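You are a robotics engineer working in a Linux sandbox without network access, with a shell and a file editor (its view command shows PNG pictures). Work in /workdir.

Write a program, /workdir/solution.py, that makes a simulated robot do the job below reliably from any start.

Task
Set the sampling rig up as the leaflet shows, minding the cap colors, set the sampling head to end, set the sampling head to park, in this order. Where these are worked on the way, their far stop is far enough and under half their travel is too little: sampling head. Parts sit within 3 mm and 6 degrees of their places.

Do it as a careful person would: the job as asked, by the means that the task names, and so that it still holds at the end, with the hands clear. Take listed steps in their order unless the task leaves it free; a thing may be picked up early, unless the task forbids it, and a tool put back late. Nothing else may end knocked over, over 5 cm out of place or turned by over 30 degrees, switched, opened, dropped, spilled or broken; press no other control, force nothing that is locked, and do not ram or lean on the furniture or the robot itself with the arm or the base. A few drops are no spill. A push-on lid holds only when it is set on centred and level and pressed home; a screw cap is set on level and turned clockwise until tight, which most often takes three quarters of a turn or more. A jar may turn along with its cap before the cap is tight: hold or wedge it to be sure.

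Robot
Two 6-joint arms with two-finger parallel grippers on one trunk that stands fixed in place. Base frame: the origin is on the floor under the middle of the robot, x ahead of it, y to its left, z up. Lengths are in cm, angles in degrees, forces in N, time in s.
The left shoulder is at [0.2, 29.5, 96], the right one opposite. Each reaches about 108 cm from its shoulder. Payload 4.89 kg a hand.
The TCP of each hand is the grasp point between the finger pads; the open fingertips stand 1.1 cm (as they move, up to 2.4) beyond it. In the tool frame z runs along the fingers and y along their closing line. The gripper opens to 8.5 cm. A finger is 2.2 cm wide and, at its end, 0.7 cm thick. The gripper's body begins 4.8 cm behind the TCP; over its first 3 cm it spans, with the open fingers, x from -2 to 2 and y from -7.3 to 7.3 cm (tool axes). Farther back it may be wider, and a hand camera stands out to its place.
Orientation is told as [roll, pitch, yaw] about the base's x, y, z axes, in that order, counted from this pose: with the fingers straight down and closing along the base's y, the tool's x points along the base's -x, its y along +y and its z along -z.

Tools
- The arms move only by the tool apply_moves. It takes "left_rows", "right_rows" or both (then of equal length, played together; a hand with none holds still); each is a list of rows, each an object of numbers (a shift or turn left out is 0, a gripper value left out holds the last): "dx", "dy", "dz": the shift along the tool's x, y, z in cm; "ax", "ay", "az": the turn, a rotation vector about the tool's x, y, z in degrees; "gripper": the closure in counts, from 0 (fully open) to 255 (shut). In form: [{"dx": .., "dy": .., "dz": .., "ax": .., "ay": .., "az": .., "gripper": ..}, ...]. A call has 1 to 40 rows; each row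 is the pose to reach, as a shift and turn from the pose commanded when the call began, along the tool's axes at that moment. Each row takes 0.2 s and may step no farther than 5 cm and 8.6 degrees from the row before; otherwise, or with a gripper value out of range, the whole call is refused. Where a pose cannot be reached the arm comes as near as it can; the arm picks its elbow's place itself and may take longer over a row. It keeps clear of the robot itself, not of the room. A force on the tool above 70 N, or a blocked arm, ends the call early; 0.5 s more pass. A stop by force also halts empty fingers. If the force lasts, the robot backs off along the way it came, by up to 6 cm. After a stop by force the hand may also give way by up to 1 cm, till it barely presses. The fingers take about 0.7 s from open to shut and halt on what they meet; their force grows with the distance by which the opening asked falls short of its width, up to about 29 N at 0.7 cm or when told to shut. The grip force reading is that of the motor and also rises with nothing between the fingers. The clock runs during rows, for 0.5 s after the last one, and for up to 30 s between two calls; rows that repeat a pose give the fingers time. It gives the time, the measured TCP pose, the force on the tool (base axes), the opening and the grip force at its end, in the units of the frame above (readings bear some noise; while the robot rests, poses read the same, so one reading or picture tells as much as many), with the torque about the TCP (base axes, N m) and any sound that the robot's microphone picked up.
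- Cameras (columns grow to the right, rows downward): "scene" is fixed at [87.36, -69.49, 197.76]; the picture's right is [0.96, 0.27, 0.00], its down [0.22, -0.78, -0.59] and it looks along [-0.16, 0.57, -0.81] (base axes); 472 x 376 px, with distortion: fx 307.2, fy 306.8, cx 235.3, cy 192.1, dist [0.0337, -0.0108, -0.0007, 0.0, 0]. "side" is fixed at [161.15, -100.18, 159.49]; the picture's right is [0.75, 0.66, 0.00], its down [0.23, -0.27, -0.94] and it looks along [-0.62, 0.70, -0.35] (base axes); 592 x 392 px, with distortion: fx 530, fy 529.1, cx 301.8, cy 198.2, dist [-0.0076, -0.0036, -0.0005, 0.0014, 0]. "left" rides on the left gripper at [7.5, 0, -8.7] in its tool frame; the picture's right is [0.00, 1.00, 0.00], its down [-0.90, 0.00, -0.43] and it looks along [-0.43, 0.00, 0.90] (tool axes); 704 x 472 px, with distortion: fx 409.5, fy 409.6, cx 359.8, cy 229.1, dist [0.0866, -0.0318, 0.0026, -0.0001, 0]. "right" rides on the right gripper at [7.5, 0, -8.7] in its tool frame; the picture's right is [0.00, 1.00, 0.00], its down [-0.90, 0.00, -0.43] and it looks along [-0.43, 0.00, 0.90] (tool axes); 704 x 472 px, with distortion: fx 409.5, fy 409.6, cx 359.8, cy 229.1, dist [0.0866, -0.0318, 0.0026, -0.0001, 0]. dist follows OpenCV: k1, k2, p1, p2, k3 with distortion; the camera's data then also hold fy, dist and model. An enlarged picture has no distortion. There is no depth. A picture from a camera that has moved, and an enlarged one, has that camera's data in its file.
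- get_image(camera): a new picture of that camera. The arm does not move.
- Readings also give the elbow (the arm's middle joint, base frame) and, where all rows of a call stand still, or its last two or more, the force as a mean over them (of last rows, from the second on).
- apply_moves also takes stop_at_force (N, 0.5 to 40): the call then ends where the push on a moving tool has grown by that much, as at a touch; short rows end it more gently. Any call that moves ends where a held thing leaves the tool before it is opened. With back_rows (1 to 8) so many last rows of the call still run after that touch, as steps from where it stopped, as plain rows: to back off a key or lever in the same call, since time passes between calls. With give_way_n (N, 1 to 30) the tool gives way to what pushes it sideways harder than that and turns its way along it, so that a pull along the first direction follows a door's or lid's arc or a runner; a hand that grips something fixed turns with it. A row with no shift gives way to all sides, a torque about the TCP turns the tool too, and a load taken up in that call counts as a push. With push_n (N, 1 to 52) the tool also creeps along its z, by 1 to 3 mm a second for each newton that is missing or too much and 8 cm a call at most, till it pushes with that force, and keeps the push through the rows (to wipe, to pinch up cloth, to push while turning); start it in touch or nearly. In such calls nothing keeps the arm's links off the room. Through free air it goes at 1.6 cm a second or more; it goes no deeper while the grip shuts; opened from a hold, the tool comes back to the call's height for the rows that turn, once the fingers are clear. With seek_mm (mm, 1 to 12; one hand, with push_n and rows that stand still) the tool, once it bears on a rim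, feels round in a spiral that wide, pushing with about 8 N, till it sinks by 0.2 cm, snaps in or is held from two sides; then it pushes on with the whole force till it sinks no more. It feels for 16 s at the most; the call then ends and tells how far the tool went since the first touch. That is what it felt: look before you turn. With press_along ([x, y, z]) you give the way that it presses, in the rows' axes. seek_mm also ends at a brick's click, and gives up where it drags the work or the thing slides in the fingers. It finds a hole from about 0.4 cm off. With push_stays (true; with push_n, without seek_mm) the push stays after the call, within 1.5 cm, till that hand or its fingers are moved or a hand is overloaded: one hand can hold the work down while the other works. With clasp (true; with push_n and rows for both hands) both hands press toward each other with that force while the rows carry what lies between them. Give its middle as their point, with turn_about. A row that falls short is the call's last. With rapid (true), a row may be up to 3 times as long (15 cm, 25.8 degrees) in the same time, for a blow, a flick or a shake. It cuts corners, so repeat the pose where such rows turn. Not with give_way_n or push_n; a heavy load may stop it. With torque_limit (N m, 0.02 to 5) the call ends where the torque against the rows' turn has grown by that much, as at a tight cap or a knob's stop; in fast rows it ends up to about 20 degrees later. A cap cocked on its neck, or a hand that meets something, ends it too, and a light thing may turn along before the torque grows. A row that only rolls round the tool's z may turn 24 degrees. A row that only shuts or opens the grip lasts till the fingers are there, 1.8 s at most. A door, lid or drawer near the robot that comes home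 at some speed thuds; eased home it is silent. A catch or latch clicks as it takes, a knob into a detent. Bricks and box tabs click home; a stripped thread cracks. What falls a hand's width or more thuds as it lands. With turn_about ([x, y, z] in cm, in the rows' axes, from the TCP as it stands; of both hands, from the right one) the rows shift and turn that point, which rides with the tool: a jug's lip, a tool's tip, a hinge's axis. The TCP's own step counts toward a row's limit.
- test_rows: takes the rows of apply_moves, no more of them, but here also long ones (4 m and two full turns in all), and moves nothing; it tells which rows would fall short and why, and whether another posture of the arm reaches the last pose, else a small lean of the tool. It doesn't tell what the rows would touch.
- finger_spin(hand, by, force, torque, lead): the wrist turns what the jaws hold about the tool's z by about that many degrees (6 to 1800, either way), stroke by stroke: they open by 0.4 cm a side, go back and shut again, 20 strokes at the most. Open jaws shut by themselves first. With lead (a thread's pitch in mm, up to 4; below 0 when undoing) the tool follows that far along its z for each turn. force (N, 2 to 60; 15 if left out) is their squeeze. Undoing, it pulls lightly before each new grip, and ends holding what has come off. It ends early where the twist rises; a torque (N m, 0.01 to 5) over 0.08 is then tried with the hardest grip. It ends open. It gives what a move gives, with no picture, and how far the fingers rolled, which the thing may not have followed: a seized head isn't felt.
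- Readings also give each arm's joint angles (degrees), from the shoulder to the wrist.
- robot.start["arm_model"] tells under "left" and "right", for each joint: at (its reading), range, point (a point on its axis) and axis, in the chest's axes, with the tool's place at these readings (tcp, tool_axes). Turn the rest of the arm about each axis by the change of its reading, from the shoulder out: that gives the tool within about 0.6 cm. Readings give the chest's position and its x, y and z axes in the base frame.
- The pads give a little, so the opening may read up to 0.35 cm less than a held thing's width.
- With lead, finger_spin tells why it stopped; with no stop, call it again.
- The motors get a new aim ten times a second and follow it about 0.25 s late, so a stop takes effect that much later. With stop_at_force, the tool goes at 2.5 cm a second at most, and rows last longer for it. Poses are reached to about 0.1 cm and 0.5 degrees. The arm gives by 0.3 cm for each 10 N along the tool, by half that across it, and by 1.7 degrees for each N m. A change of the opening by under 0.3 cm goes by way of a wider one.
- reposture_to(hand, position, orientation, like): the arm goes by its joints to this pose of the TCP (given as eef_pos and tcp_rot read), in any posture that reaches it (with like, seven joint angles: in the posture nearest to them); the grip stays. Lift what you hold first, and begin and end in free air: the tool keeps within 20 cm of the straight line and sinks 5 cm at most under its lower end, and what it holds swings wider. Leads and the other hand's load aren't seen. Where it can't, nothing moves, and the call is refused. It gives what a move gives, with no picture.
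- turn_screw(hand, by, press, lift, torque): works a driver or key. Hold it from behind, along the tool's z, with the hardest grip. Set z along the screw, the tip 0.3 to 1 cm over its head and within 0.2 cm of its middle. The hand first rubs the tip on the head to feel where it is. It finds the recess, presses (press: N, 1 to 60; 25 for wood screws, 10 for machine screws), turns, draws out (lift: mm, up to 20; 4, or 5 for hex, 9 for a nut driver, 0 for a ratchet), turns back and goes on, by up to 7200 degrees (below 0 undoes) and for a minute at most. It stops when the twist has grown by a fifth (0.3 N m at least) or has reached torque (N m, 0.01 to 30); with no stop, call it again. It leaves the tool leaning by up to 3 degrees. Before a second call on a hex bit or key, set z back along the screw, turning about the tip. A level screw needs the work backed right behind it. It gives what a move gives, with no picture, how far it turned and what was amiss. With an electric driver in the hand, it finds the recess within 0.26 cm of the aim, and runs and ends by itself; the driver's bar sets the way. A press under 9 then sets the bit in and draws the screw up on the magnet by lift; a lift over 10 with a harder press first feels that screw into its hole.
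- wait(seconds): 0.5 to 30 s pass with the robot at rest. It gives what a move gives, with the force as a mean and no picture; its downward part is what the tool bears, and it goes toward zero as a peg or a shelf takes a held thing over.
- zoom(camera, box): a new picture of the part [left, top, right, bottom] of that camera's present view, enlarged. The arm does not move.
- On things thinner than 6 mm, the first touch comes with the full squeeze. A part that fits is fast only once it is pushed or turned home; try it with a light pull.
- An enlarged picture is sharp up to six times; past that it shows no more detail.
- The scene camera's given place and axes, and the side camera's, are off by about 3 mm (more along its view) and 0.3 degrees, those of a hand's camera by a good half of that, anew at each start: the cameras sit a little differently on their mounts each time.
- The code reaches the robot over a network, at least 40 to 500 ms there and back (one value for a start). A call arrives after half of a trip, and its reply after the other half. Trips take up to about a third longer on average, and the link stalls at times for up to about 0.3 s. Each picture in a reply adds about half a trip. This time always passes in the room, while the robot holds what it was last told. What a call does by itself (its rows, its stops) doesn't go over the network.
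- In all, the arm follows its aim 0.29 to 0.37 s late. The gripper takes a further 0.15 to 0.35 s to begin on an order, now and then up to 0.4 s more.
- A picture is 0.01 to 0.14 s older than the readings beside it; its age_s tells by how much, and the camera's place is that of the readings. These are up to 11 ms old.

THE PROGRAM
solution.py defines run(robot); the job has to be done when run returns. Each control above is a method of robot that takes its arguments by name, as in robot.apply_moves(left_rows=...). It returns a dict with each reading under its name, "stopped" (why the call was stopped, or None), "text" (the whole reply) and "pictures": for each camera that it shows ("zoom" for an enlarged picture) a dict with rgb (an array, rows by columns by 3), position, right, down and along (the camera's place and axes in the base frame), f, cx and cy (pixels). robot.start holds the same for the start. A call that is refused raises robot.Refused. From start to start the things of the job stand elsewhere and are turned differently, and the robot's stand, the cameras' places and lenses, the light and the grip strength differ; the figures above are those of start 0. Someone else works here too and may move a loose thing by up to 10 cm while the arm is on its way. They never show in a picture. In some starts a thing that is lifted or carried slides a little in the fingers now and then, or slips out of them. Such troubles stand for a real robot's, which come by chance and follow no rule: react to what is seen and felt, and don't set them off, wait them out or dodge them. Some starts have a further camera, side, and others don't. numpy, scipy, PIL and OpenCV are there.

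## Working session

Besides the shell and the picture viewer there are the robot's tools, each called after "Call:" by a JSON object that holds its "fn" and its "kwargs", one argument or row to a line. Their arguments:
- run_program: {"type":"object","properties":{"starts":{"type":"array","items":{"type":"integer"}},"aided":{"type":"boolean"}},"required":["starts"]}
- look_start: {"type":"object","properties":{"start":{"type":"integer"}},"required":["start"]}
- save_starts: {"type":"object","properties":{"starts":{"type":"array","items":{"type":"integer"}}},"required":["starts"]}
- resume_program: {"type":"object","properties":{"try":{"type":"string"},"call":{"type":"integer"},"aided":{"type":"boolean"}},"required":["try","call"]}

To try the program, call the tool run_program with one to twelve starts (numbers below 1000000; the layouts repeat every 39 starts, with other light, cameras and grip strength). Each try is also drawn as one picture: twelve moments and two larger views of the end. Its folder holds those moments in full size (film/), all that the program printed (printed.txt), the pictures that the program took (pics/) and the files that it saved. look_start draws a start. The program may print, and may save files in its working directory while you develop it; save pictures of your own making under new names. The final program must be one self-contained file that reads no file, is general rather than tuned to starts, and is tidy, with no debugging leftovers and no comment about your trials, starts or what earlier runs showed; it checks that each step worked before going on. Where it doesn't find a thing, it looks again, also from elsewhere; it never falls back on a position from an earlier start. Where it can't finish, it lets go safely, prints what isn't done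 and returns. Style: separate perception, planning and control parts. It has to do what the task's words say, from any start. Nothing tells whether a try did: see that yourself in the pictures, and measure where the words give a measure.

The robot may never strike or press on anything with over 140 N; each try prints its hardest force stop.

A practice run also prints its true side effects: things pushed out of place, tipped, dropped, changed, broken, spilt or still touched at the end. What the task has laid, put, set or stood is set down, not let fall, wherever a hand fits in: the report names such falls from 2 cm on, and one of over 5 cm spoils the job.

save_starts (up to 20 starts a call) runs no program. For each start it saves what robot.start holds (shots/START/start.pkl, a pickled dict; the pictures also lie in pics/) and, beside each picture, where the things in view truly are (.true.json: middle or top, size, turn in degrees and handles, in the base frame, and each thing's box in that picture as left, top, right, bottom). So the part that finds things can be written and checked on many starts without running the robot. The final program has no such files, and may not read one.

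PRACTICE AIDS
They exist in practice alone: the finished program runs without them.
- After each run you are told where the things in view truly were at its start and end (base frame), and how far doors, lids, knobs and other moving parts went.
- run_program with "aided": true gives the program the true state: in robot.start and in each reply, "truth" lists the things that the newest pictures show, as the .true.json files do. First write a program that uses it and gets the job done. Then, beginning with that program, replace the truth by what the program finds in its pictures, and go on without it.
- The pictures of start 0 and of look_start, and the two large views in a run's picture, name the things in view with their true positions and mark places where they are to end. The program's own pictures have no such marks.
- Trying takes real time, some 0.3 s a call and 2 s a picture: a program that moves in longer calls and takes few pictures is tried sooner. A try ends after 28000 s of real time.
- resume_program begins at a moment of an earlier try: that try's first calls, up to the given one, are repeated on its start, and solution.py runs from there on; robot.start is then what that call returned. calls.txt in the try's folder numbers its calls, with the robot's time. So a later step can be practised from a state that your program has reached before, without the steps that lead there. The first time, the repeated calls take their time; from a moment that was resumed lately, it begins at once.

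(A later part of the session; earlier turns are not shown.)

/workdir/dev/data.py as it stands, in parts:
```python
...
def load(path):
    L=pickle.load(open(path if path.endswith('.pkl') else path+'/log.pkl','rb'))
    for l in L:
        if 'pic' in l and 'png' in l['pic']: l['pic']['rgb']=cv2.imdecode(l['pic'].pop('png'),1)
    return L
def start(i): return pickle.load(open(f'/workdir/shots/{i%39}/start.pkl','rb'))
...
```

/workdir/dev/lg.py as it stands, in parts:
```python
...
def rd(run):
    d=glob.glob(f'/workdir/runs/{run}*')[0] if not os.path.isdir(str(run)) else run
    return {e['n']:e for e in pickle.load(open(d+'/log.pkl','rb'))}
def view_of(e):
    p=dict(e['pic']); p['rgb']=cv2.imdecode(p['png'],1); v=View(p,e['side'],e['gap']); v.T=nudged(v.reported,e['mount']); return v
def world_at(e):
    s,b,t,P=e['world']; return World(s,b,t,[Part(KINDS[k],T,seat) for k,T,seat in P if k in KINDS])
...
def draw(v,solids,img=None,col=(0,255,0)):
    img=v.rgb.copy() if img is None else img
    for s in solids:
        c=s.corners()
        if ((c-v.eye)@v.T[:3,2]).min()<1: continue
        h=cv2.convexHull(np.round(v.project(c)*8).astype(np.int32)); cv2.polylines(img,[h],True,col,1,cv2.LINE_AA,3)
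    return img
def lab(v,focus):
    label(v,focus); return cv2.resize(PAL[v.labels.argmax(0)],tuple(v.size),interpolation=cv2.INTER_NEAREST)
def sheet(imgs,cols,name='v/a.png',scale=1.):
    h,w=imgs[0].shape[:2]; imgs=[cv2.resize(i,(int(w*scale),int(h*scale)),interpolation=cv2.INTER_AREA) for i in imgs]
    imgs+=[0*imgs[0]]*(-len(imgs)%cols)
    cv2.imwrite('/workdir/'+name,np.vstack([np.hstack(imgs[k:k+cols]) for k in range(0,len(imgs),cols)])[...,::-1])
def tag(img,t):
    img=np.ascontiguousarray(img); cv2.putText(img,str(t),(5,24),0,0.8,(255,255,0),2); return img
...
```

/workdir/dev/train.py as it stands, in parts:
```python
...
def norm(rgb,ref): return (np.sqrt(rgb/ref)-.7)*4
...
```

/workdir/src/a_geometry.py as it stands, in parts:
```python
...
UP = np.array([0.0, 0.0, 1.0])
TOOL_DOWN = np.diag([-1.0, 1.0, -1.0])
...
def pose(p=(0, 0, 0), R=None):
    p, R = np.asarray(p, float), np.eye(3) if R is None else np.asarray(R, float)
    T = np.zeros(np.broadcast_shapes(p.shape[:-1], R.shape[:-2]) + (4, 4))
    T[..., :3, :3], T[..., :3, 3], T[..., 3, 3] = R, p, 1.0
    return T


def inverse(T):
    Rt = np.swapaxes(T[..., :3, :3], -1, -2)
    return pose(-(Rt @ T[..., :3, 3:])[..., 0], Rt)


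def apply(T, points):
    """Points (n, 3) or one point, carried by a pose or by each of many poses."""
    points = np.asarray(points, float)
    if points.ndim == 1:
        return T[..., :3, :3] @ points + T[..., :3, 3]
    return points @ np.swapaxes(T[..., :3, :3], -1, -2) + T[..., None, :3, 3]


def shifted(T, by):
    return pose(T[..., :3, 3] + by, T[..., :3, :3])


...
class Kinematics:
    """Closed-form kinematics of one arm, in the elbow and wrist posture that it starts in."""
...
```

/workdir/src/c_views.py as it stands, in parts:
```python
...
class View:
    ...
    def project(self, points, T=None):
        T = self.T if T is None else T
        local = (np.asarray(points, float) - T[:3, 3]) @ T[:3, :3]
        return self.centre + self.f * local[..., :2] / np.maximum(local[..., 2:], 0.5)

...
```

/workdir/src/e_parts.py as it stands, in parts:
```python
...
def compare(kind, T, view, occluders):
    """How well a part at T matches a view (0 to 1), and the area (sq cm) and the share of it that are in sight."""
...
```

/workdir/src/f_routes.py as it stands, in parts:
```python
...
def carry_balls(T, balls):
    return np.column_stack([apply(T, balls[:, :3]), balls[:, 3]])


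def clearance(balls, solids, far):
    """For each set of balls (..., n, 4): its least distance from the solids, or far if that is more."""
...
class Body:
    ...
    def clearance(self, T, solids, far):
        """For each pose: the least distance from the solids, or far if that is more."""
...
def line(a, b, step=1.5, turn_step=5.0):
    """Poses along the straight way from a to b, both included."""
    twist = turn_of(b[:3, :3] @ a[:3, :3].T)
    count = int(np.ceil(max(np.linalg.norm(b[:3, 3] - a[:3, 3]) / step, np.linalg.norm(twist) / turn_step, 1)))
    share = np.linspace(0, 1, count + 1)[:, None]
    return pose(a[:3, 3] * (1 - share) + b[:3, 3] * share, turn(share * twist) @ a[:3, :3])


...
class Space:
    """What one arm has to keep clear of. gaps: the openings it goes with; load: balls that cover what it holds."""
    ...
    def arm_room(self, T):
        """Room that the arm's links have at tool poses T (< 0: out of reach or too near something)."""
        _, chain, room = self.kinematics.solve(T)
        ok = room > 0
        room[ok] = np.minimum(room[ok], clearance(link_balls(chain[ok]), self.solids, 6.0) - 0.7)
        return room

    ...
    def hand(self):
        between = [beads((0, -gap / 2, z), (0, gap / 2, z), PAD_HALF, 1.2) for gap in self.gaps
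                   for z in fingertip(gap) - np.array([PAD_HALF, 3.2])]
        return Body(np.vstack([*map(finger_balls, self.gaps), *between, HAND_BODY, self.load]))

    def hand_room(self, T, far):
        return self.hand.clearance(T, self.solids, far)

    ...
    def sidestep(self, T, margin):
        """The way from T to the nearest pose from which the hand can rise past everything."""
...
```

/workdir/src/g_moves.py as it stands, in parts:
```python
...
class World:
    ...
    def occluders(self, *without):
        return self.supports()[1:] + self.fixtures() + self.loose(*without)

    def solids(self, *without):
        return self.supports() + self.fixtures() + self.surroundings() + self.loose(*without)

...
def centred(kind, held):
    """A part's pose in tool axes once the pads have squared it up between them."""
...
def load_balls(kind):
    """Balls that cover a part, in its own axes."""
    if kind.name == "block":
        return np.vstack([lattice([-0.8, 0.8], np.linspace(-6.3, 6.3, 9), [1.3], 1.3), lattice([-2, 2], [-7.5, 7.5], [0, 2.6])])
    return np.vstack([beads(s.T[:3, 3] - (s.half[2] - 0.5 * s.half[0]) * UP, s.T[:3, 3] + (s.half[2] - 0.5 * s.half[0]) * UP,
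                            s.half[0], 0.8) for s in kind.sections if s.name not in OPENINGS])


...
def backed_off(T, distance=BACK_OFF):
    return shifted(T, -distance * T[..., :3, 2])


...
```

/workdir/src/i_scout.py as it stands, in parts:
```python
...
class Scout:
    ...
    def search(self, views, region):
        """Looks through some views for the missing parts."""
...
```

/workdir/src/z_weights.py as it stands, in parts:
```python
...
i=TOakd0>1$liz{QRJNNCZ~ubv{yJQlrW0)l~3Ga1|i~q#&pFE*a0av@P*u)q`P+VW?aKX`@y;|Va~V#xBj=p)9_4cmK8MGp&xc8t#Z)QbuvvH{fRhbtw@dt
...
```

```bash
cd /workdir; python3 dev/lg.py 018_start87 m 276-283; python3 dev/lg.py 018_start87 t 280-282 284 285| cut -c1-400 | grep -v "^right_\|^left_\|^chest\|^$" ; cat runs/018_start*/notes.txt | grep "close_in gap" | python3 -c "
import sys,re,numpy as np
A=np.array([[float(x) for x in re.search(r'off \[(.*?)\]',l).group(1).split()] for l in sys.stdin]);n=np.linalg.norm(A,axis=1);print(len(n),np.percentile(n,[50,75,90,95,99,100]),A.mean(0),A.std(0))"
```

```text
276 apply_moves l 17 {} 783.0 [73.08, -24.56, 112.11] [-21.7, -16.3, 15.1] F [-0.7, -0.1, 0.5] [-0.01, -0.03, 0.03] g 3.64 0.1  
277 pic study
278 apply_moves l 10 {} 787.3 [74.85, -22.0, 111.34] [-29.2, -25.8, -22.2] F [0.0, 0.0, -0.2] [-0.01, -0.01, -0.03] g 3.64 0.0  
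279 pic study
280 apply_moves l 31 {} 795.8 [27.76, 73.06, 134.0] [-0.1, -0.1, 55.0] F [0.1, -0.3, 0.1] [-0.01, -0.02, 0.02] g 3.64 0.0  
281 apply_moves r 22 {} 801.3 [69.95, -45.55, 114.27] [-16.4, 31.6, 91.9] F [0.0, 0.4, -0.7] [-0.05, 0.01, 0.0] g 4.22 0.0  
282 apply_moves r 9 {} 804.0 [70.7, -24.14, 108.47] [-0.3, 45.4, 139.8] F [0.5, -1.0, 0.8] [-0.01, 0.01, 0.0] g 4.22 0.1  
283 pic confirm
280 t: 795.8
left joints allow a turn about the tool's z of: [150.0, -190.0]
281 t: 801.3
right joints allow a turn about the tool's z of: [280.0, -60.0]
282 t: 804.0
right joints allow a turn about the tool's z of: [300.0, -40.0]
284 t: 806.9
right joints allow a turn about the tool's z of: [310.0, -40.0]
285 t: 810.4
right joints allow a turn about the tool's z of: [310.0, -30.0]
145 [0.09899495 0.1396424  0.21128758 0.25238577 0.30315085 0.35902646] [0.01317241 0.00689655 0.00255172] [0.07304891 0.07076447 0.0791923 ]
```

```bash
cd /workdir; grep -A22 "find_head 32" runs/018_start88/notes.txt | cut -c1-250 | head -30; grep -A22 "find_head 32" runs/018_start91/notes.txt | cut -c1-250 | head -30; cat /tmp/label18.txt
```

```text
[329 894s] find_head 32.35
[329 894s] slide ('left', 30, (4.2, np.float64(-0.6)))
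[333 908s] close_in gap 2.15 off [-0.01  0.05  0.02] F [ 0.02 -0.33  0.21]
[342 938s] find_head 0.00
[346 946s] inspect block block err [ 0.01 -0.08  0.05] tilt 0.0/0
[350 955s] inspect blue vial well 1 err [ 0.01 -0.08  0.1 ] tilt 0.0/0; red vial well 2 err [ 0.01 -0.08  0.1 ] tilt 0.0/0; white vial well 3 err [ 0.01 -0.08  0.1 ] tilt 0.0/0; green vial well 4 err [0.01 0.02 0.1 ] tilt 0.0/0; yellow vial well 5 er
[354 963s] inspect cream cup wash ring err [ 0.   -0.08  0.05] tilt 0.0/0; orange cup waste ring err [ 0.01 -0.08  0.05] tilt 0.0/0
[358 972s] inspect rinse vial pocket 1 err [ 0.05 -0.08  0.05] tilt 0.0/0; rinse vial pocket 2 err [ 0.05 -0.08  0.05] tilt 0.0/0
[362 980s] lose syringe [ 65.87  28.86 104.81] err [0.37 0.16 0.11] tilt 5.8/0
[362 980s] inspect syringe None err [0.37 0.16 0.11] tilt 5.8/0
[366 989s] inspect block block err [ 0.01 -0.08  0.05] tilt 0.0/0
[370 997s] inspect blue vial well 1 err [ 0.01 -0.08  0.1 ] tilt 0.0/0; red vial well 2 err [ 0.01 -0.08  0.1 ] tilt 0.0/0; white vial well 3 err [ 0.01 -0.08  0.1 ] tilt 0.0/0; green vial well 4 err [0.01 0.02 0.1 ] tilt 0.0/0; yellow vial well 5 er
[374 1006s] inspect cream cup wash ring err [ 0.   -0.08  0.05] tilt 0.0/0; orange cup waste ring err [ 0.01 -0.08  0.05] tilt 0.0/0
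[378 1015s] inspect rinse vial pocket 1 err [ 0.05 -0.08  0.05] tilt 0.0/0; rinse vial pocket 2 err [ 0.05 -0.08  0.05] tilt 0.0/0
[384 1028s] search 3 views, missing ['syringe']
[397 1061s] search 6 views, missing ['syringe']
[421 1116s] search 12 views, missing ['syringe']
[450 1201s] search 12 views, missing ['syringe']
[462 1228s] search 6 views, missing ['syringe']
[486 1280s] search 12 views, missing ['syringe']
[510 1335s] search 12 views, missing ['syringe']
[522 1361s] search 6 views, missing ['syringe']
[546 1419s] search 12 views, missing ['syringe']
[338 1068s] find_head 32.38
[338 1068s] slide ('left', 0, (4.2, np.float64(-0.6)))
[342 1082s] close_in gap 2.13 off [-0.07 -0.08 -0.08] F [ 0.07 -0.01 -0.06]
[351 1113s] find_head 0.00
[355 1124s] inspect block block err [-0.04  0.07  0.03] tilt 0.0/0
[359 1134s] inspect blue vial well 1 err [-0.04  0.07  0.08] tilt 0.0/0; red vial well 2 err [-0.04 -0.03  0.08] tilt 0.0/0; white vial well 3 err [-0.04  0.07  0.08] tilt 0.0/0; green vial well 4 err [-0.04 -0.03  0.08] tilt 0.0/0; yellow vial well 
[363 1144s] inspect cream cup wash ring err [-0.04  0.07  0.03] tilt 0.0/0; orange cup waste ring err [-0.04  0.07  0.03] tilt 0.0/0
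[367 1154s] inspect rinse vial pocket 1 err [0.01 0.07 0.03] tilt 0.0/0; rinse vial pocket 2 err [0.01 0.07 0.03] tilt 0.0/0
[371 1163s] lose syringe [ 61.16  39.09 104.72] err [0.66 0.39 0.02] tilt 8.5/0
[371 1163s] inspect syringe None err [0.66 0.39 0.02] tilt 8.5/0
[375 1173s] inspect block block err [-0.04  0.07  0.03] tilt 0.0/0
[379 1182s] inspect blue vial well 1 err [-0.04  0.07  0.08] tilt 0.0/0; red vial well 2 err [-0.04 -0.03  0.08] tilt 0.0/0; white vial well 3 err [-0.04  0.07  0.08] tilt 0.0/0; green vial well 4 err [-0.04 -0.03  0.08] tilt 0.0/0; yellow vial well 
[383 1193s] inspect cream cup wash ring err [-0.04  0.07  0.03] tilt 0.0/0; orange cup waste ring err [-0.04  0.07  0.03] tilt 0.0/0
[387 1203s] inspect rinse vial pocket 1 err [0.01 0.07 0.03] tilt 0.0/0; rinse vial pocket 2 err [0.01 0.07 0.03] tilt 0.0/0
[393 1217s] search 3 views, missing ['syringe']
[405 1254s] search 6 views, missing ['syringe']
[431 1332s] search 12 views, missing ['syringe']
[455 1399s] search 12 views, missing ['syringe']
[467 1429s] search 6 views, missing ['syringe']
[492 1496s] search 12 views, missing ['syringe']
[518 1575s] search 12 views, missing ['syringe']
[531 1616s] search 6 views, missing ['syringe']
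[555 1682s] search 12 views, missing ['syringe']
018_start100 17
018_start80 175
018_start81 92
018_start83 103
```

```bash
cd /workdir; cat > /tmp/v.py <<'E'
import sys; sys.path[:0]=['/workdir/dev']
from lg import *
out=[]
for run,ns in (('018_start88',[360,362]),('018_start91',[369,371])):
    L=rd(run)
    for n in ns:
        e=L[n]; v=view_of(e); w=world_at(e); p=[p for p in w.parts if p.kind.name=='syringe'][0]
        a=tag(draw(v,p.solids()),f'{run[-2:]} {n}'); b=lab(v,p.middle)
        c=v.project(apply(p.T,10.5*UP)).astype(int); x0,y0=np.clip(c-110,0,v.size-220)
        print(n,compare(p.kind,p.T,v,w.occluders(p)))
        out+=[cv2.resize(i[y0:y0+220,x0:x0+220],None,fx=1.2,fy=1.2) for i in (v.rgb,a,b)]
sheet(out,6)
E
python3 /tmp/v.py
```

```text
360 (0.3967517058380624, np.float64(6.164224000000002), np.float64(0.9299065420560748))
362 (0.5453565295343203, np.float64(7.929856000000002), np.float64(0.7876923076923077))
369 (0.23178644098856746, np.float64(6.2261760000000015), np.float64(0.9348837209302325))
371 (0.533279938740985, np.float64(7.805952000000001), np.float64(0.7706422018348624))
```

View /workdir/v/a.png

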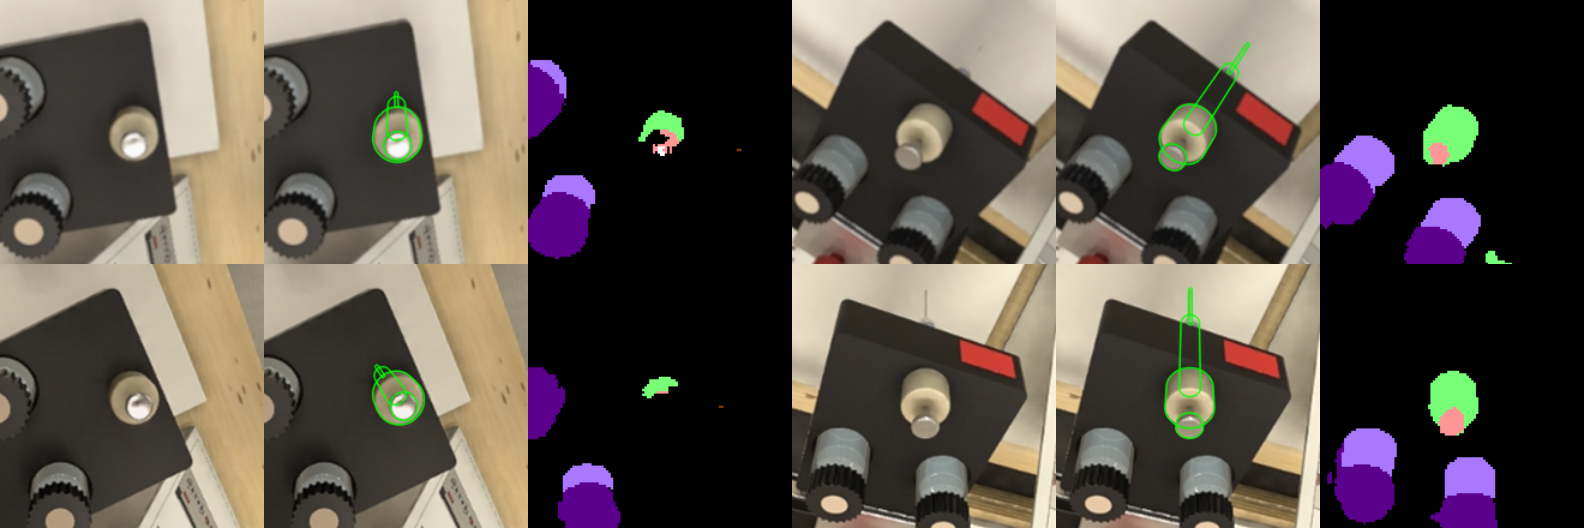

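```bash
cd /workdir; cat dev/train.py; sed -n 1,200p dev/label.py | grep -n -A22 "^def save"; ls data/set | wc -l; du -sh data/set; ls data/set | sed 's/_start.*//; s/_[0-9]*\..*//' | sort | uniq -c | head -20; cat /tmp/label18.txt
```

```text
import os
os.environ['OPENBLAS_NUM_THREADS']='1'
import sys,glob,time,pickle,ctypes,numpy as np,cv2,multiprocessing as mp
cv2.setNumThreads(0)
lib=ctypes.CDLL(glob.glob(os.path.dirname(np.__file__)+'/../numpy.libs/libscipy_openblas*')[0]); G=lib.scipy_cblas_sgemm64_
i64,f32,vp=ctypes.c_int64,ctypes.c_float,ctypes.c_void_p
G.argtypes=[ctypes.c_int]*3+[i64]*3+[f32,vp,i64,vp,i64,f32,vp,i64]; G.restype=None
F=np.float32; NC=19
def gemm(ta,M,N,K,a,lda,b,ldb,beta,c,ldc): G(101,112 if ta else 111,111,M,N,K,1.,a,lda,b,ldb,beta,c,ldc)
# activations: (B,H+2,W+2,C) with zero border
def zb(y): y[:,0]=0;y[:,-1]=0;y[:,:,0]=0;y[:,:,-1]=0; return y
CH=384
def conv(x,w,y):  # y += conv(x)
    B,H,W,C=x.shape; D=w.shape[-1]; n0=W+1; n1=B*H*W-W-1; X,Y,Wp=x.ctypes.data,y.ctypes.data,w.ctypes.data
    for s in range(n0,n1,3*CH):
        e=min(s+3*CH,n1)
        for p in range(3):
            M=(e-s-p+2)//3
            if M<=0: continue
            for dy in range(3): gemm(0,M,D,3*C,X+4*C*(s+p+(dy-1)*W-1),3*C,Wp+4*dy*3*C*D,D,1.,Y+4*D*(s+p),3*D)
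    return zb(y)
def convw(x,g):
    B,H,W,C=x.shape; D=g.shape[-1]; n0=W+1; n1=B*H*W-W-1; dw=np.zeros((3,3,C,D),F); X,Y,Wp=x.ctypes.data,g.ctypes.data,dw.ctypes.data
    for s in range(n0,n1,3*CH):
        e=min(s+3*CH,n1)
        for p in range(3):
            M=(e-s-p+2)//3
            if M<=0: continue
            for dy in range(3): gemm(1,3*C,D,M,X+4*C*(s+p+(dy-1)*W-1),3*C,Y+4*D*(s+p),3*D,1.,Wp+4*dy*3*C*D,D)
    return dw
def pad(x):
    B,H,W,C=x.shape; y=np.empty((B,H+2,W+2,C),F); y[:,1:-1,1:-1]=x; return zb(y)
def s2d(x):
    B,H,W,C=x.shape; return x.reshape(B,H//2,2,W//2,2*C).transpose(0,1,3,2,4).reshape(B,H//2,W//2,4*C)
def d2s(x):
    B,H,W,C=x.shape; return x.reshape(B,H,W,2,C//2).transpose(0,1,3,2,4).reshape(B,2*H,2*W,C//4)
def mm(x,w): return (x.reshape(-1,x.shape[-1])@w).reshape(x.shape[:-1]+(w.shape[-1],))
def tm(x,g): return x.reshape(-1,x.shape[-1]).T@g.reshape(-1,g.shape[-1])
def csum(g): g=g.reshape(-1,g.shape[-1]); return np.ones(len(g),F)@g
# layers: down = fold 2x2 + 1x1; conv = 3x3; up = 1x1 + unfold + skip
LAYERS=[('down',3,16),('conv',16,16),('down',16,32),('conv',32,32),('down',32,32),('conv',32,32),('down',32,32),('conv',32,32),('conv',32,32),
        ('up',32,32),('conv',32,32),('up',32,32),('conv',32,32),('up',32,16),('conv',16,32),('out',32,NC)]
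def init(rng):
    P=[]
    for k,a,b in LAYERS:
        if k=='down': w=rng.normal(0,(2/(4*a))**.5,(4*a,b))
        elif k=='conv': w=rng.normal(0,((.5 if a==b else 2)/(9*a))**.5,(3,3,a,b))
        elif k=='up': w=np.tile(rng.normal(0,(.5/a)**.5,(a,b)),(1,4))
        else: w=rng.normal(0,.02,(a,b))
        bb=np.zeros(w.shape[-1])
        if k=='out': bb[0]=3
        P+=[w.astype(F),bb.astype(F)]
    return P
def forward(P,x):
    x=pad(x); T=[]; skips=[]
    for i,(k,a,b) in enumerate(LAYERS):
        w,bb=P[2*i],P[2*i+1]
        if k=='down':
            skips.append(x); u=s2d(x[:,1:-1,1:-1]); y=mm(u,w); y+=bb; y=pad(np.maximum(y,0,out=y)); T.append((u,y))
        elif k=='conv':
            y=x+bb if a==b else np.broadcast_to(bb,x.shape[:3]+(b,)).copy(); conv(x,w,y); np.maximum(y,0,out=y); T.append((x,y))
        elif k=='up':
            u=np.ascontiguousarray(x[:,1:-1,1:-1]); y=mm(u,w); y+=bb; y=pad(d2s(y)); y+=skips.pop(); T.append((u,y))
        else:
            u=x; y=(w.T@u.reshape(-1,a).T+bb[:,None]); T.append((u,y))
        x=y
    return x,T
def backward(P,T,g):
    D=[None]*len(P); sk=[]
    for i in range(len(LAYERS)-1,-1,-1):
        k,a,b=LAYERS[i]; w=P[2*i]; u,y=T[i]
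        if k=='out': D[2*i]=(g@u.reshape(-1,a)).T; D[2*i+1]=g.sum(1); g=(g.T@w.T).reshape(u.shape)
        elif k=='conv':
            g*=y>0; D[2*i]=convw(u,g); D[2*i+1]=csum(g)
            g=conv(g,np.ascontiguousarray(w[::-1,::-1].transpose(0,1,3,2)),g.copy() if a==b else np.zeros(u.shape,F))
        elif k=='up':
            sk.append(g); h=s2d(g[:,1:-1,1:-1]); D[2*i]=tm(u,h); D[2*i+1]=csum(h); g=pad(mm(h,w.T))
        else:
            g*=y>0; h=np.ascontiguousarray(g[:,1:-1,1:-1]); D[2*i]=tm(u,h); D[2*i+1]=csum(h)
            if i: g=pad(d2s(mm(h,w.T))); g+=sk.pop()
    return D
def norm(rgb,ref): return (np.sqrt(rgb/ref)-.7)*4
def ref_of(rgb): return float(np.percentile(rgb[::4,::4],85))+10
def load_set(files):
    mem=np.lib.format.open_memmap('/workdir/data/mem.npy','w+','u1',(len(files),474,704,4)); meta=[]; rng=np.random.default_rng(0)
    for i,f in enumerate(files):
        im=cv2.imread(f,cv2.IMREAD_UNCHANGED); h,w=min(im.shape[0],474),min(im.shape[1],704); mem[i,:h,:w]=im[:h,:w]; mem[i,h:,:,3]=255; mem[i,:,w:,3]=255
        lab=mem[i,:,:,3]; pts={}
        for c in np.unique(lab):
            if 0<c<255:
                p=np.argwhere(lab==c)
                if len(p)>25: pts[int(c)]=p[rng.integers(len(p),size=24)][:,::-1].astype('i2')
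        meta.append((float(f[:-4].split('_')[-1]),ref_of(im[...,:3]),pts))
    mem.flush(); return mem,meta
S=128
WEIGHT=np.array([0,1,1,1,1,1.6,3,1.5,2,1.5,.8,.5,2.5,1.5,1,.4,.7,.3,.3])
def crop(mem,meta,by,rng,hard):
    u=rng.random()
    if u<.12: i=rng.integers(len(meta)); c=rng.random(2)*[704,472]
    elif u>.88:
        i=by['held'][rng.integers(len(by['held']))]; c=np.array([358,rng.uniform(200,400)])+rng.normal(0,22,2)
    elif u<.27 and hard: i,c=hard[rng.integers(len(hard))]; c=c+rng.normal(0,10,2)
    else:
        k=rng.choice(NC,p=by['p']); i=by[k][rng.integers(len(by[k]))]; c=meta[i][2][k][rng.integers(24)]+rng.normal(0,14,2)
    sc,ref,_=meta[i]; s=np.exp(rng.normal(0,.22)); s=np.clip(s,9/sc,29/sc); s=min(s,1.5)
    a=rng.random()*2*np.pi; A=np.array([[np.cos(a),-np.sin(a)],[np.sin(a),np.cos(a)]])@np.diag([1 if rng.random()<.5 else -1,np.exp(rng.normal(0,.05))])/s
    r=int(S*.75/s)+3; c=np.clip(c,[30,30],[674,442]); x0,y0=max(int(c[0])-r,0),max(int(c[1])-r,0); src=np.array(mem[i,y0:int(c[1])+r,x0:int(c[0])+r])
    M=np.c_[A,c-[x0,y0]-A@[S/2,S/2]]; rgb=np.ascontiguousarray(src[...,:3])
    if s<.8: rgb=cv2.GaussianBlur(rgb,(0,0),.4/s)
    x=cv2.warpAffine(rgb,M,(S,S),flags=cv2.INTER_LINEAR|cv2.WARP_INVERSE_MAP,borderMode=cv2.BORDER_REPLICATE).astype(F)
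    y=cv2.warpAffine(np.ascontiguousarray(src[...,3]),M,(S,S),flags=cv2.INTER_NEAREST|cv2.WARP_INVERSE_MAP,borderValue=255)
    u=rng.random()
    if u<.25: x=cv2.GaussianBlur(x,(0,0),rng.uniform(.4,1.1))
    elif u<.55: x+=(x-cv2.GaussianBlur(x,(0,0),.8))*F(rng.uniform(0,1.5))
    sat=np.exp(rng.normal(0,.13)); g=np.exp(rng.normal(0,.055,3)+rng.normal(0,.035)*np.array([1,0,-1]))*np.exp(rng.normal(0,.17))
    x=cv2.transform(x,(np.diag(g)@(sat*np.eye(3)+(1-sat)/3)/ref).astype(F))
    if rng.random()<.6: n=np.empty_like(x); cv2.randn(n,(0,0,0),(rng.uniform(0,.02),)*3); x+=n
    x=cv2.pow(np.clip(x,1e-3,255/ref*rng.uniform(1,1.2),out=x),.5*np.exp(rng.normal(0,.1)))
    return (x-F(.7))*F(4),y,(i,M,x0,y0)
def grad(P,mem,meta,by,rng,B,hard):
    X,Y,I=zip(*[crop(mem,meta,by,rng,hard) for _ in range(B)]); X=np.array(X); Y=np.array(Y)
    z,T=forward(P,X); h=S//2
    z-=z.max(0); np.exp(z,out=z); z/=z.sum(0)
    Yp=np.full((B,h+2,h+2,4),255,'u1'); Yp[:,1:-1,1:-1]=s2d(Y[...,None]); Yp=Yp.reshape(-1,4)
    ok=np.flatnonzero(Yp.view('u4')[:,0]&0x80808080==0); L=Yp[ok].astype(np.intp); N=z.shape[1]
    fg=L.any(1); w=np.zeros(N,F); w[ok]=1/(B*h*h)
    zf=z.reshape(-1); idx=L*N+ok[:,None]; p=zf[idx]; nll=-np.log(p+1e-6).mean(1); loss=nll.sum()/(B*h*h)
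    bad=np.zeros(N,F); bad[ok]=(nll>1.5)&~fg; bad=bad.reshape(B,h+2,h+2)
    for b in range(B):
        m=cv2.erode(bad[b],np.ones((3,3),'u1'))
        if m.sum()>3:
            q=np.argwhere(m>0); q=q[rng.integers(len(q))][::-1]*2-2; i,M,x0,y0=I[b]; hard.append((i,M@[*q,1]+[x0,y0])); del hard[:-400]
    for j in range(4): zf[idx[:,j]]-=.25
    z*=w
    return backward(P,T,z),loss
def ortho(g):
    x=g/(np.linalg.norm(g)+1e-9); t=x.shape[0]>x.shape[1]
    if t: x=x.T
    for _ in range(5): a=x@x.T; x=3.4445*x+(-4.775*a+2.0315*a@a)@x
    return x.T if t else x
def worker(rank,P,mem,meta,by,buf,bar,steps,lr0,out):
    rng=np.random.default_rng(rank+int(time.time())); sizes=np.cumsum([0]+[p.size for p in P]); sh=np.frombuffer(buf,F).reshape(2,2,-1)
    m=[np.zeros_like(p) for p in P]; v=[np.zeros_like(p) for p in P]; t0=time.time(); acc=[]; hard=[]
    for t in range(1,steps+1):
        tot=0
        for _ in range(3):
            D,loss=grad(P,mem,meta,by,rng,2,hard); tot=tot+np.concatenate([d.ravel() for d in D]); acc.append(loss)
        sh[t%2,rank]=tot/3; bar.wait(); g=(sh[t%2,0]+sh[t%2,1])/2; n=np.linalg.norm(g); g*=min(1,1.5/n)
        lr=lr0*min(t/100,1,(1-t/steps)/.7+.01)
        for i,p in enumerate(P):
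            d=g[sizes[i]:sizes[i+1]].reshape(p.shape); m[i]=.93*m[i]+.07*d
            if i%2==0 and 0<i<len(P)-2:
                u=(.93*m[i]+.07*d).reshape(-1,p.shape[-1]); p*=1-lr*.03; p-=F(lr*.2*max(u.shape)**.5)*ortho(u).reshape(p.shape)
            else: v[i]=.99*v[i]+.01*d*d; p-=F(lr)*m[i]/(1-.93**t)/(np.sqrt(v[i]/(1-.99**t))+1e-8)
        if rank==0 and (t%500==0 or t==50 or t==steps):
            print(t,round(time.time()-t0),round(float(np.mean(acc)),4),flush=True); acc=[]; pickle.dump(P,open(out,'wb'))
if __name__=='__main__':
    steps,lr,out=int(sys.argv[1]),float(sys.argv[2]),sys.argv[3]
    P=pickle.load(open(sys.argv[4],'rb')) if len(sys.argv)>4 else init(np.random.default_rng(0)); print(sum(p.size for p in P),'weights')
    files=sorted(glob.glob('/workdir/data/set/*.png')); held=[f for f in files if '_h' in f]; rest=[f for f in files if '_h' not in f]
    share=np.array([.3 if '/012_' in f or '/016_' in f else 4. if os.path.basename(f)[:3]>'016' and os.path.basename(f)[:3].isdigit() else 1. for f in rest]); keep=np.argsort(np.random.default_rng().random(len(rest))**(1/share))[::-1][:2000-len(held)]
    files=held+[rest[k] for k in keep]; mem,meta=load_set(files)
    by={k:[i for i,m in enumerate(meta) if k in m[2]] for k in range(NC)}; p=WEIGHT*[len(by[k])>0 for k in range(NC)]; by['p']=p/p.sum(); by['held']=list(range(len(held)))
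    buf=mp.RawArray('f',4*sum(p.size for p in P)); bar=mp.Barrier(2)
    ps=[mp.Process(target=worker,args=(r,P,mem,meta,by,buf,bar,steps,lr,out)) for r in range(2)]
    [p.start() for p in ps]; [p.join() for p in ps]
34:def save(name,v,lab,scale):
35-    cv2.imwrite(f'data/set/{name}_{scale:.1f}.png',np.dstack([v.rgb,lab]),[cv2.IMWRITE_PNG_COMPRESSION,1])
36-if __name__=='__main__':
37-    os.makedirs('data/set',exist_ok=True); ims=[]
38-    for r in sys.argv[1:]:
39-        n=os.path.basename(r)
40-        for f in glob.glob(f'data/set/{n}_*'): os.remove(f)
41-        V,cal=views_of(r,('part','part zoom','survey','stage','head')); d=cal['stage'][:3,3]-cal['true_stage'][:3,3]
42-        P=true_parts(V); board=shifted(cal['true_board'],d)
43-        if os.path.exists(f'data/{n}.parts'): parts=pickle.load(open(f'data/{n}.parts','rb')); unk=[]
44-        else:
45-            parts=[(p['kind'],shifted(p['T'],d)) for p in P if p['tilt']<=1]
46-            unk=[(np.array(p['truth']['centre']),np.hypot(*p['truth']['size'][::2])/2+.2) for p in P if p['tilt']>1]
47-        assert len(P)==11,(r,len(P))
48-        items=items_of(parts)+[(box('plug',(13.3,14.5),(-13.7,-10.9),(0,.65)).carried(board),CLASSES.index('plug'))]+[(s,0) for s in scene_solids(cal['stage'],board)]
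49-        for i,v in enumerate(V):
50-            lab=render(v,items,unk); ok=(lab>0)&(lab<IGN)
51-            if ok.sum()<1500 and i%3: continue
52-            seen=[v.scale_at(apply(T,[0,0,2.])) for k,T in parts if v.inside(v.project(apply(T,[0,0,2.])))]
53-            save(f'{n}_{i}',v,lab,np.median(seen) if seen else v.f/30)
54-            if i%4==3 and len(ims)<9: ims.append(overlay(v.rgb,lab))
55-    cv2.imwrite('v/a.png',sheet(ims,3,600,402))
3148
1.5G	data/set
     31 007
    168 008
    354 009
    288 010
    306 011
    188 012
     27 014
    142 015
    709 016
    380 017
    555 018
018_start100 17
018_start80 175
018_start81 92
018_start83 103
018_start84 89
```

```bash
cd /workdir; cut -c1-230 runs/018_start100/notes.txt | tail -32; python3 dev/lg.py 018_start100 m 62-90 | cut -c1-220
```

```text
[65 177s] look_in_hand gap 4.0 err [ 0.01 -0.05  0.03] tilt 0.2/0
[68 185s] press_down [50.45  5.99 95.72] F [-0.05 -0.28  1.07]
[68 185s] lower True off [-0.06 -0.03 -0.02] F [-0.05 -0.28  1.07]
[71 190s] release block
[75 198s] inspect block block err [0.01 0.02 0.  ] tilt 0.0/0
[81 224s] next_move white vial [white vial] left tilts 9/75 to None cost 14.2 open 2.6
[83 236s] confirm white vial True err [-1.03  0.    0.04] tilt 90.0/90
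[86 244s] close_in gap 1.48 off [ 0.06 -0.03 -0.06] F [-0.04 -0.09  0.11]
[87 247s] hover raised the left arm found no free way
[87 247s] put_down raised the left arm found no free way
[87 247s] PRINT Trying again: the left arm found no free way.
[88 252s] hover raised the left arm found no free way
[88 252s] put_down raised the left arm found no free way
[88 252s] PRINT Setting down again: the left arm found no free way.
[89 258s] hover raised the left arm found no free way
[89 258s] put_down raised the left arm found no free way
[89 258s] PRINT Setting down again: the left arm found no free way.
[90 264s] PRINT Setting down again: there is no free place for the white vial.
[91 281s] PRINT Setting down again: there is no free place for the white vial.
[92 296s] PRINT Setting down again: there is no free place for the white vial.
[92 296s] empty_hand raised the part in hand could not be set down
[92 296s] PRINT Stopped: the part in hand could not be set down. Not done: set the sampling rig up; set the head to END; set the head to PARK.
[93 312s] hover raised the left arm found no free way
[93 312s] put_down raised the left arm found no free way
[93 312s] PRINT Setting down again: the left arm found no free way.
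[94 318s] hover raised the left arm found no free way
[94 318s] put_down raised the left arm found no free way
[94 318s] PRINT Setting down again: the left arm found no free way.
[95 323s] PRINT Setting down again: there is no free place for the white vial.
[104 373s] release raised the left arm was held up on its way (it fell short)
[104 373s] PRINT Setting down again: the left arm was held up on its way (it fell short).
[106 383s] PRINT 106 calls 34 pictures 144 s cpu 765 s real
62 apply_moves l 2 {} 170.4 [45.66, -16.44, 94.94] [-0.1, 15.0, 90.1] F [-0.5, 0.5, 0.1] [-0.11, -0.05, -0.02] g 4.0 37.3  {'left_mean force': [0.04, 0.06, 0.35]}
63 apply_moves l 8 {} 172.9 [45.67, -16.42, 98.96] [-0.1, 14.8, 90.1] F [-0.1, -0.7, -4.0] [0.01, -0.02, -0.03] g 4.0 38.0  
64 apply_moves l 16 {} 177.2 [50.51, 6.04, 97.87] [-0.1, 14.8, 90.1] F [-0.9, -0.1, -3.8] [0.0, 0.0, 0.0] g 4.0 37.8  
65 pic look_in_hand
66 apply_moves l 5 {} 179.8 [50.52, 6.01, 97.64] [-0.1, 14.8, 90.1] F [-0.7, -0.5, -3.6] [0.02, 0.01, 0.0] g 4.0 37.2  
67 apply_moves l 26 {'stop_at_force': 3.0} 183.3 [50.44, 6.0, 96.33] [-0.2, 15.1, 90.0] F [1.7, -2.8, -4.2] [-0.09, -0.05, -0.08] g 4.0 37.3 stopped in row 14 (left hand): the force on the tool changed 
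68 apply_moves l 6 {'press_along': [-0.2605045086426483, 0.0033701284053383462, 0.9654667488895639], 'push_n': 7.0, 'give_way_n': 1.5} 185.4 [50.45, 5.99, 95.72] [-0.1, 15.0, 90.1] F [0.2, -0.4, 1.7] [-0.33, 0.06, 0.03] 
69 apply_moves l 2 {} 187.4 [50.44, 6.0, 95.62] [0.2, 14.6, 90.1] F [0.5, -0.1, 0.1] [-0.03, -0.02, -0.01] g 4.77 0.1  
70 apply_moves l 8 {} 190.0 [50.68, 7.56, 101.51] [0.2, 14.6, 90.1] F [-0.2, -0.7, -0.3] [0.02, -0.02, -0.04] g 4.77 0.1  
71 pic release
72 apply_moves l 7 {} 193.5 [49.37, 8.63, 106.91] [-8.0, 4.1, 73.5] F [0.6, 1.1, -1.0] [-0.01, -0.03, -0.01] g 4.77 0.1  
73 pic inspect
74 apply_moves l 13 {} 198.2 [52.19, 2.83, 106.71] [0.0, -22.4, 119.7] F [-0.2, -0.3, -0.4] [0.01, -0.01, -0.02] g 4.77 0.0  
75 pic inspect
76 apply_moves l 34 {} 210.2 [65.12, -6.46, 111.5] [8.0, 4.0, 6.2] F [0.5, -0.2, -0.1] [0.0, -0.01, 0.0] g 4.77 0.1  
77 apply_moves l 7 {'stop_at_force': 10.0} 212.6 [66.32, -7.54, 109.1] [7.9, 4.0, 6.2] F [-0.2, 0.4, -0.1] [0.01, 0.01, 0.04] g 4.77 0.0  
78 apply_moves l 10 {} 215.5 [68.72, -9.81, 102.65] [8.0, 4.0, 6.2] F [0.2, 0.3, 0.1] [0.01, 0.02, 0.02] g 4.77 0.0  
79 pic study
80 apply_moves l 20 {} 224.5 [63.45, -14.04, 101.41] [29.1, -25.4, 2.4] F [0.0, 0.7, -0.9] [-0.02, 0.03, -0.03] g 4.77 0.0  
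81 pic study
82 apply_moves l 27 {} 235.6 [66.89, -8.41, 99.5] [0.0, 9.5, -2.7] F [-0.3, 0.5, -0.4] [-0.04, -0.02, 0.04] g 2.54 0.0  
83 pic confirm
84 apply_moves l 7 {} 238.9 [67.14, -8.39, 97.84] [-0.4, 15.0, 0.3] F [-0.1, 0.2, -0.2] [0.01, 0.02, 0.02] g 2.54 0.1  
85 apply_moves l 13 {'stop_at_force': 6.0} 242.4 [66.13, -8.41, 93.53] [-0.4, 15.0, 0.3] F [0.3, 0.1, 0.0] [-0.02, 0.02, 0.01] g 2.54 0.1  
86 apply_moves l 2 {} 244.1 [66.13, -8.42, 93.53] [-0.4, 15.0, 0.3] F [-0.3, 0.5, 0.0] [0.02, 0.02, 0.03] g 1.48 37.6  {'left_mean force': [-0.04, -0.09, 0.11]}
87 apply_moves l 8 {} 246.7 [66.08, -8.44, 97.55] [-0.4, 15.0, 0.3] F [-0.4, 0.0, -1.1] [-0.01, 0.0, 0.0] g 1.48 37.7  
88 apply_moves l 2 {} 252.0 [66.09, -8.44, 97.56] [-0.4, 15.0, 0.3] F [0.0, 0.9, -0.1] [0.01, 0.03, 0.01] g 1.48 37.6  {'left_mean force': [-0.08, 0.08, -0.13]}
89 apply_moves l 2 {} 257.7 [66.09, -8.44, 97.56] [-0.4, 15.0, 0.3] F [-0.8, 0.2, -0.4] [-0.04, -0.01, -0.02] g 1.48 38.3  {'left_mean force': [0.12, 0.08, -0.08]}
90 apply_moves l 2 {} 263.7 [66.09, -8.44, 97.56] [-0.4, 15.0, 0.3] F [0.5, -0.4, 0.7] [0.0, 0.0, -0.02] g 1.48 37.7  {'left_mean force': [0.09, -0.18, -0.09]}
```

```bash
cd /workdir; python3 dev/lg.py 018_start100 ol 79 81 83; cat /tmp/label18.txt
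```

```text
018_start100 17
018_start80 175
018_start81 92
018_start83 103
018_start84 89
018_start85 98
```

View /workdir/v/a.png

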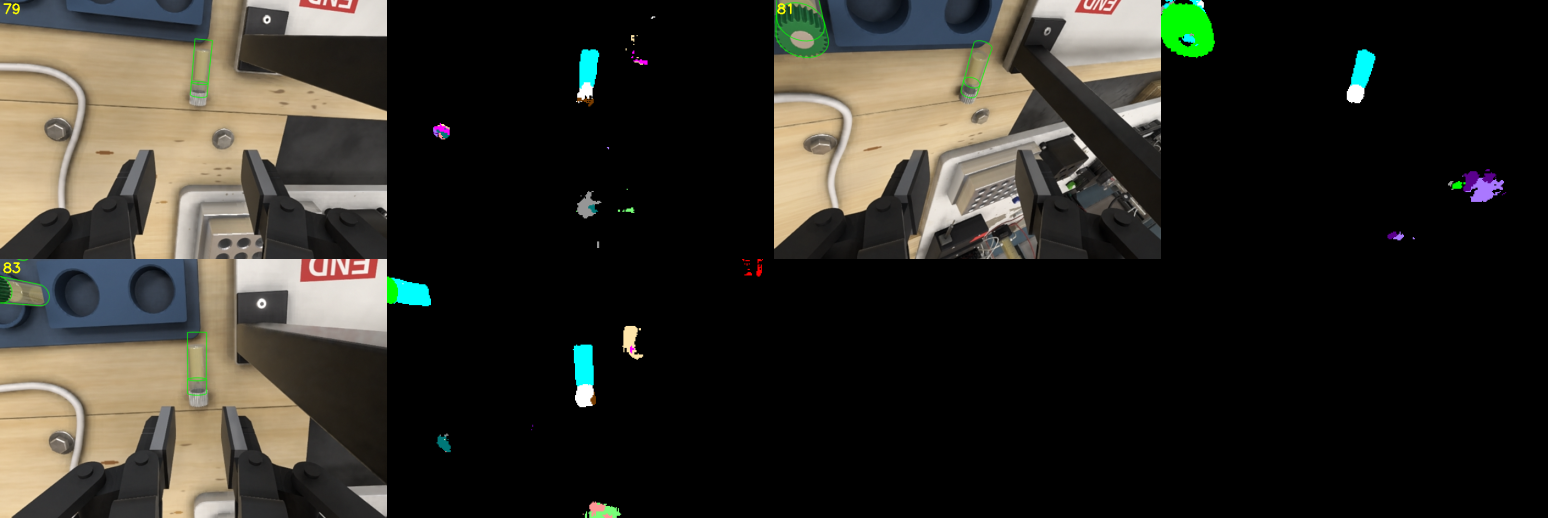

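```bash
cd /workdir; cat dev/p5.py; cat > /tmp/v.py <<'E'
import sys,time; sys.path[:0]=['/workdir/dev']
from lg import *
L=rd('018_start100'); e=L[83]; w=world_at(e)
st=pickle.load(open(glob.glob('/workdir/shots/22/start.pkl')[0],'rb')); K=Kinematics(st,'left')
def tool(n):
    r=L[n]['reply']; s=L[n]['side']
    return pose(r[s+'_eef_pos'],Rotation.from_euler('xyz',r[s+'_tcp_rot'],degrees=True).as_matrix()@TOOL_DOWN)
p=[p for p in w.parts if p.kind.name=='white vial'][0]
held=centred(p.kind,inverse(tool(86))@p.T)
sp=Space(K,w.solids(p),(1.48,),carry_balls(held,load_balls(p.kind)))
T=tool(87)
for name,path in (('up',line(T,shifted(T,16*UP))),('back',line(T,backed_off(T,16))),('in',np.array([tool(82),tool(84),tool(85),T]))):
    print(name,sp.hand_room(path,5.),sp.arm_room(path))
for m in (2.5,1.5,.6,.15): s=sp.sidestep(T,m); print(m,s[-1][:3,3]-T[:3,3])
for s in sp.solids:
    d=sp.hand.clearance(T[None],[s],5.)[0]
    if d<3: print(s.name,d,s.half)
E
python3 /tmp/v.py
```

```text
"""planner on a logged world: RUN N KIND SEAT"""
from lg import *
import time
def setup(run,n):
    L=rd(run); e=[e for k,e in L.items() if k<=n and 'pic' in e][-1]
    st=pickle.load(open(f"/workdir/shots/{int(run.split('start')[1])%39}/start.pkl",'rb')); K={s:Kinematics(st,s) for s in OTHER}
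    return world_at(e),K,e
if __name__=='__main__':
    w,K,e=setup(sys.argv[1],int(sys.argv[2])); pl=Planner(K,w)
    for p in w.parts:
        if p.kind.name==sys.argv[3] and not p.seat:
            print('part',apply(inverse(w.board),p.middle),'axis',w.board[:3,:3].T@p.T[:3,2],'level',w.level_under(p.middle)-w.board[2,3])
            picks=pl.docks(p.kind,p.T,lift_for(p),[p])
            for s,d in picks.items(): print(s,np.isfinite(d.cost).sum(),d.cost.min(), [round(float(d.cost[d.best(g)]),1) for g in range(len(d.cost)) if np.isfinite(d.cost[g].min())])
            t=time.time(); m=pl.next_move(p,w.seat(sys.argv[4])); print(m and (m.part.kind.name,m.side,m.seat.name,m.cost),time.time()-t)
up [0.45 1.21 1.68 1.68 1.68 1.68 1.68 1.73 1.73 1.88 2.68 3.76] [ 2.84  3.14  2.59  2.02  1.43  0.82  0.18 -0.48 -1.15 -1.85 -2.57 -3.3 ]
back [0.45 0.95 2.14 2.63 2.64 2.67 2.75 2.86 3.01 3.19 3.5  4.23] [ 2.84  2.88  2.08  1.26  0.42 -0.44 -1.31 -2.2  -3.1  -4.02 -4.96 -5.91]
in [ 1.47 -0.36 -0.8   0.45] [3.65 2.78 0.66 2.84]
2.5 [0. 0. 0.]
1.5 [0. 0. 0.]
0.6 [0. 0. 0.]
0.15 [0. 0. 0.]
gantry 0.9309062091796623 [ 1.25 22.5   1.3 ]
gantry 0.9014399968454172 [1.05 1.1  8.1 ]
gantry 2.9643029470937234 [2.4  1.6  0.35]
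rack 2.1828971006218287 [2.12 4.72 0.65]
apparatus 0.4462457005217525 [34. 60.  7.]
```

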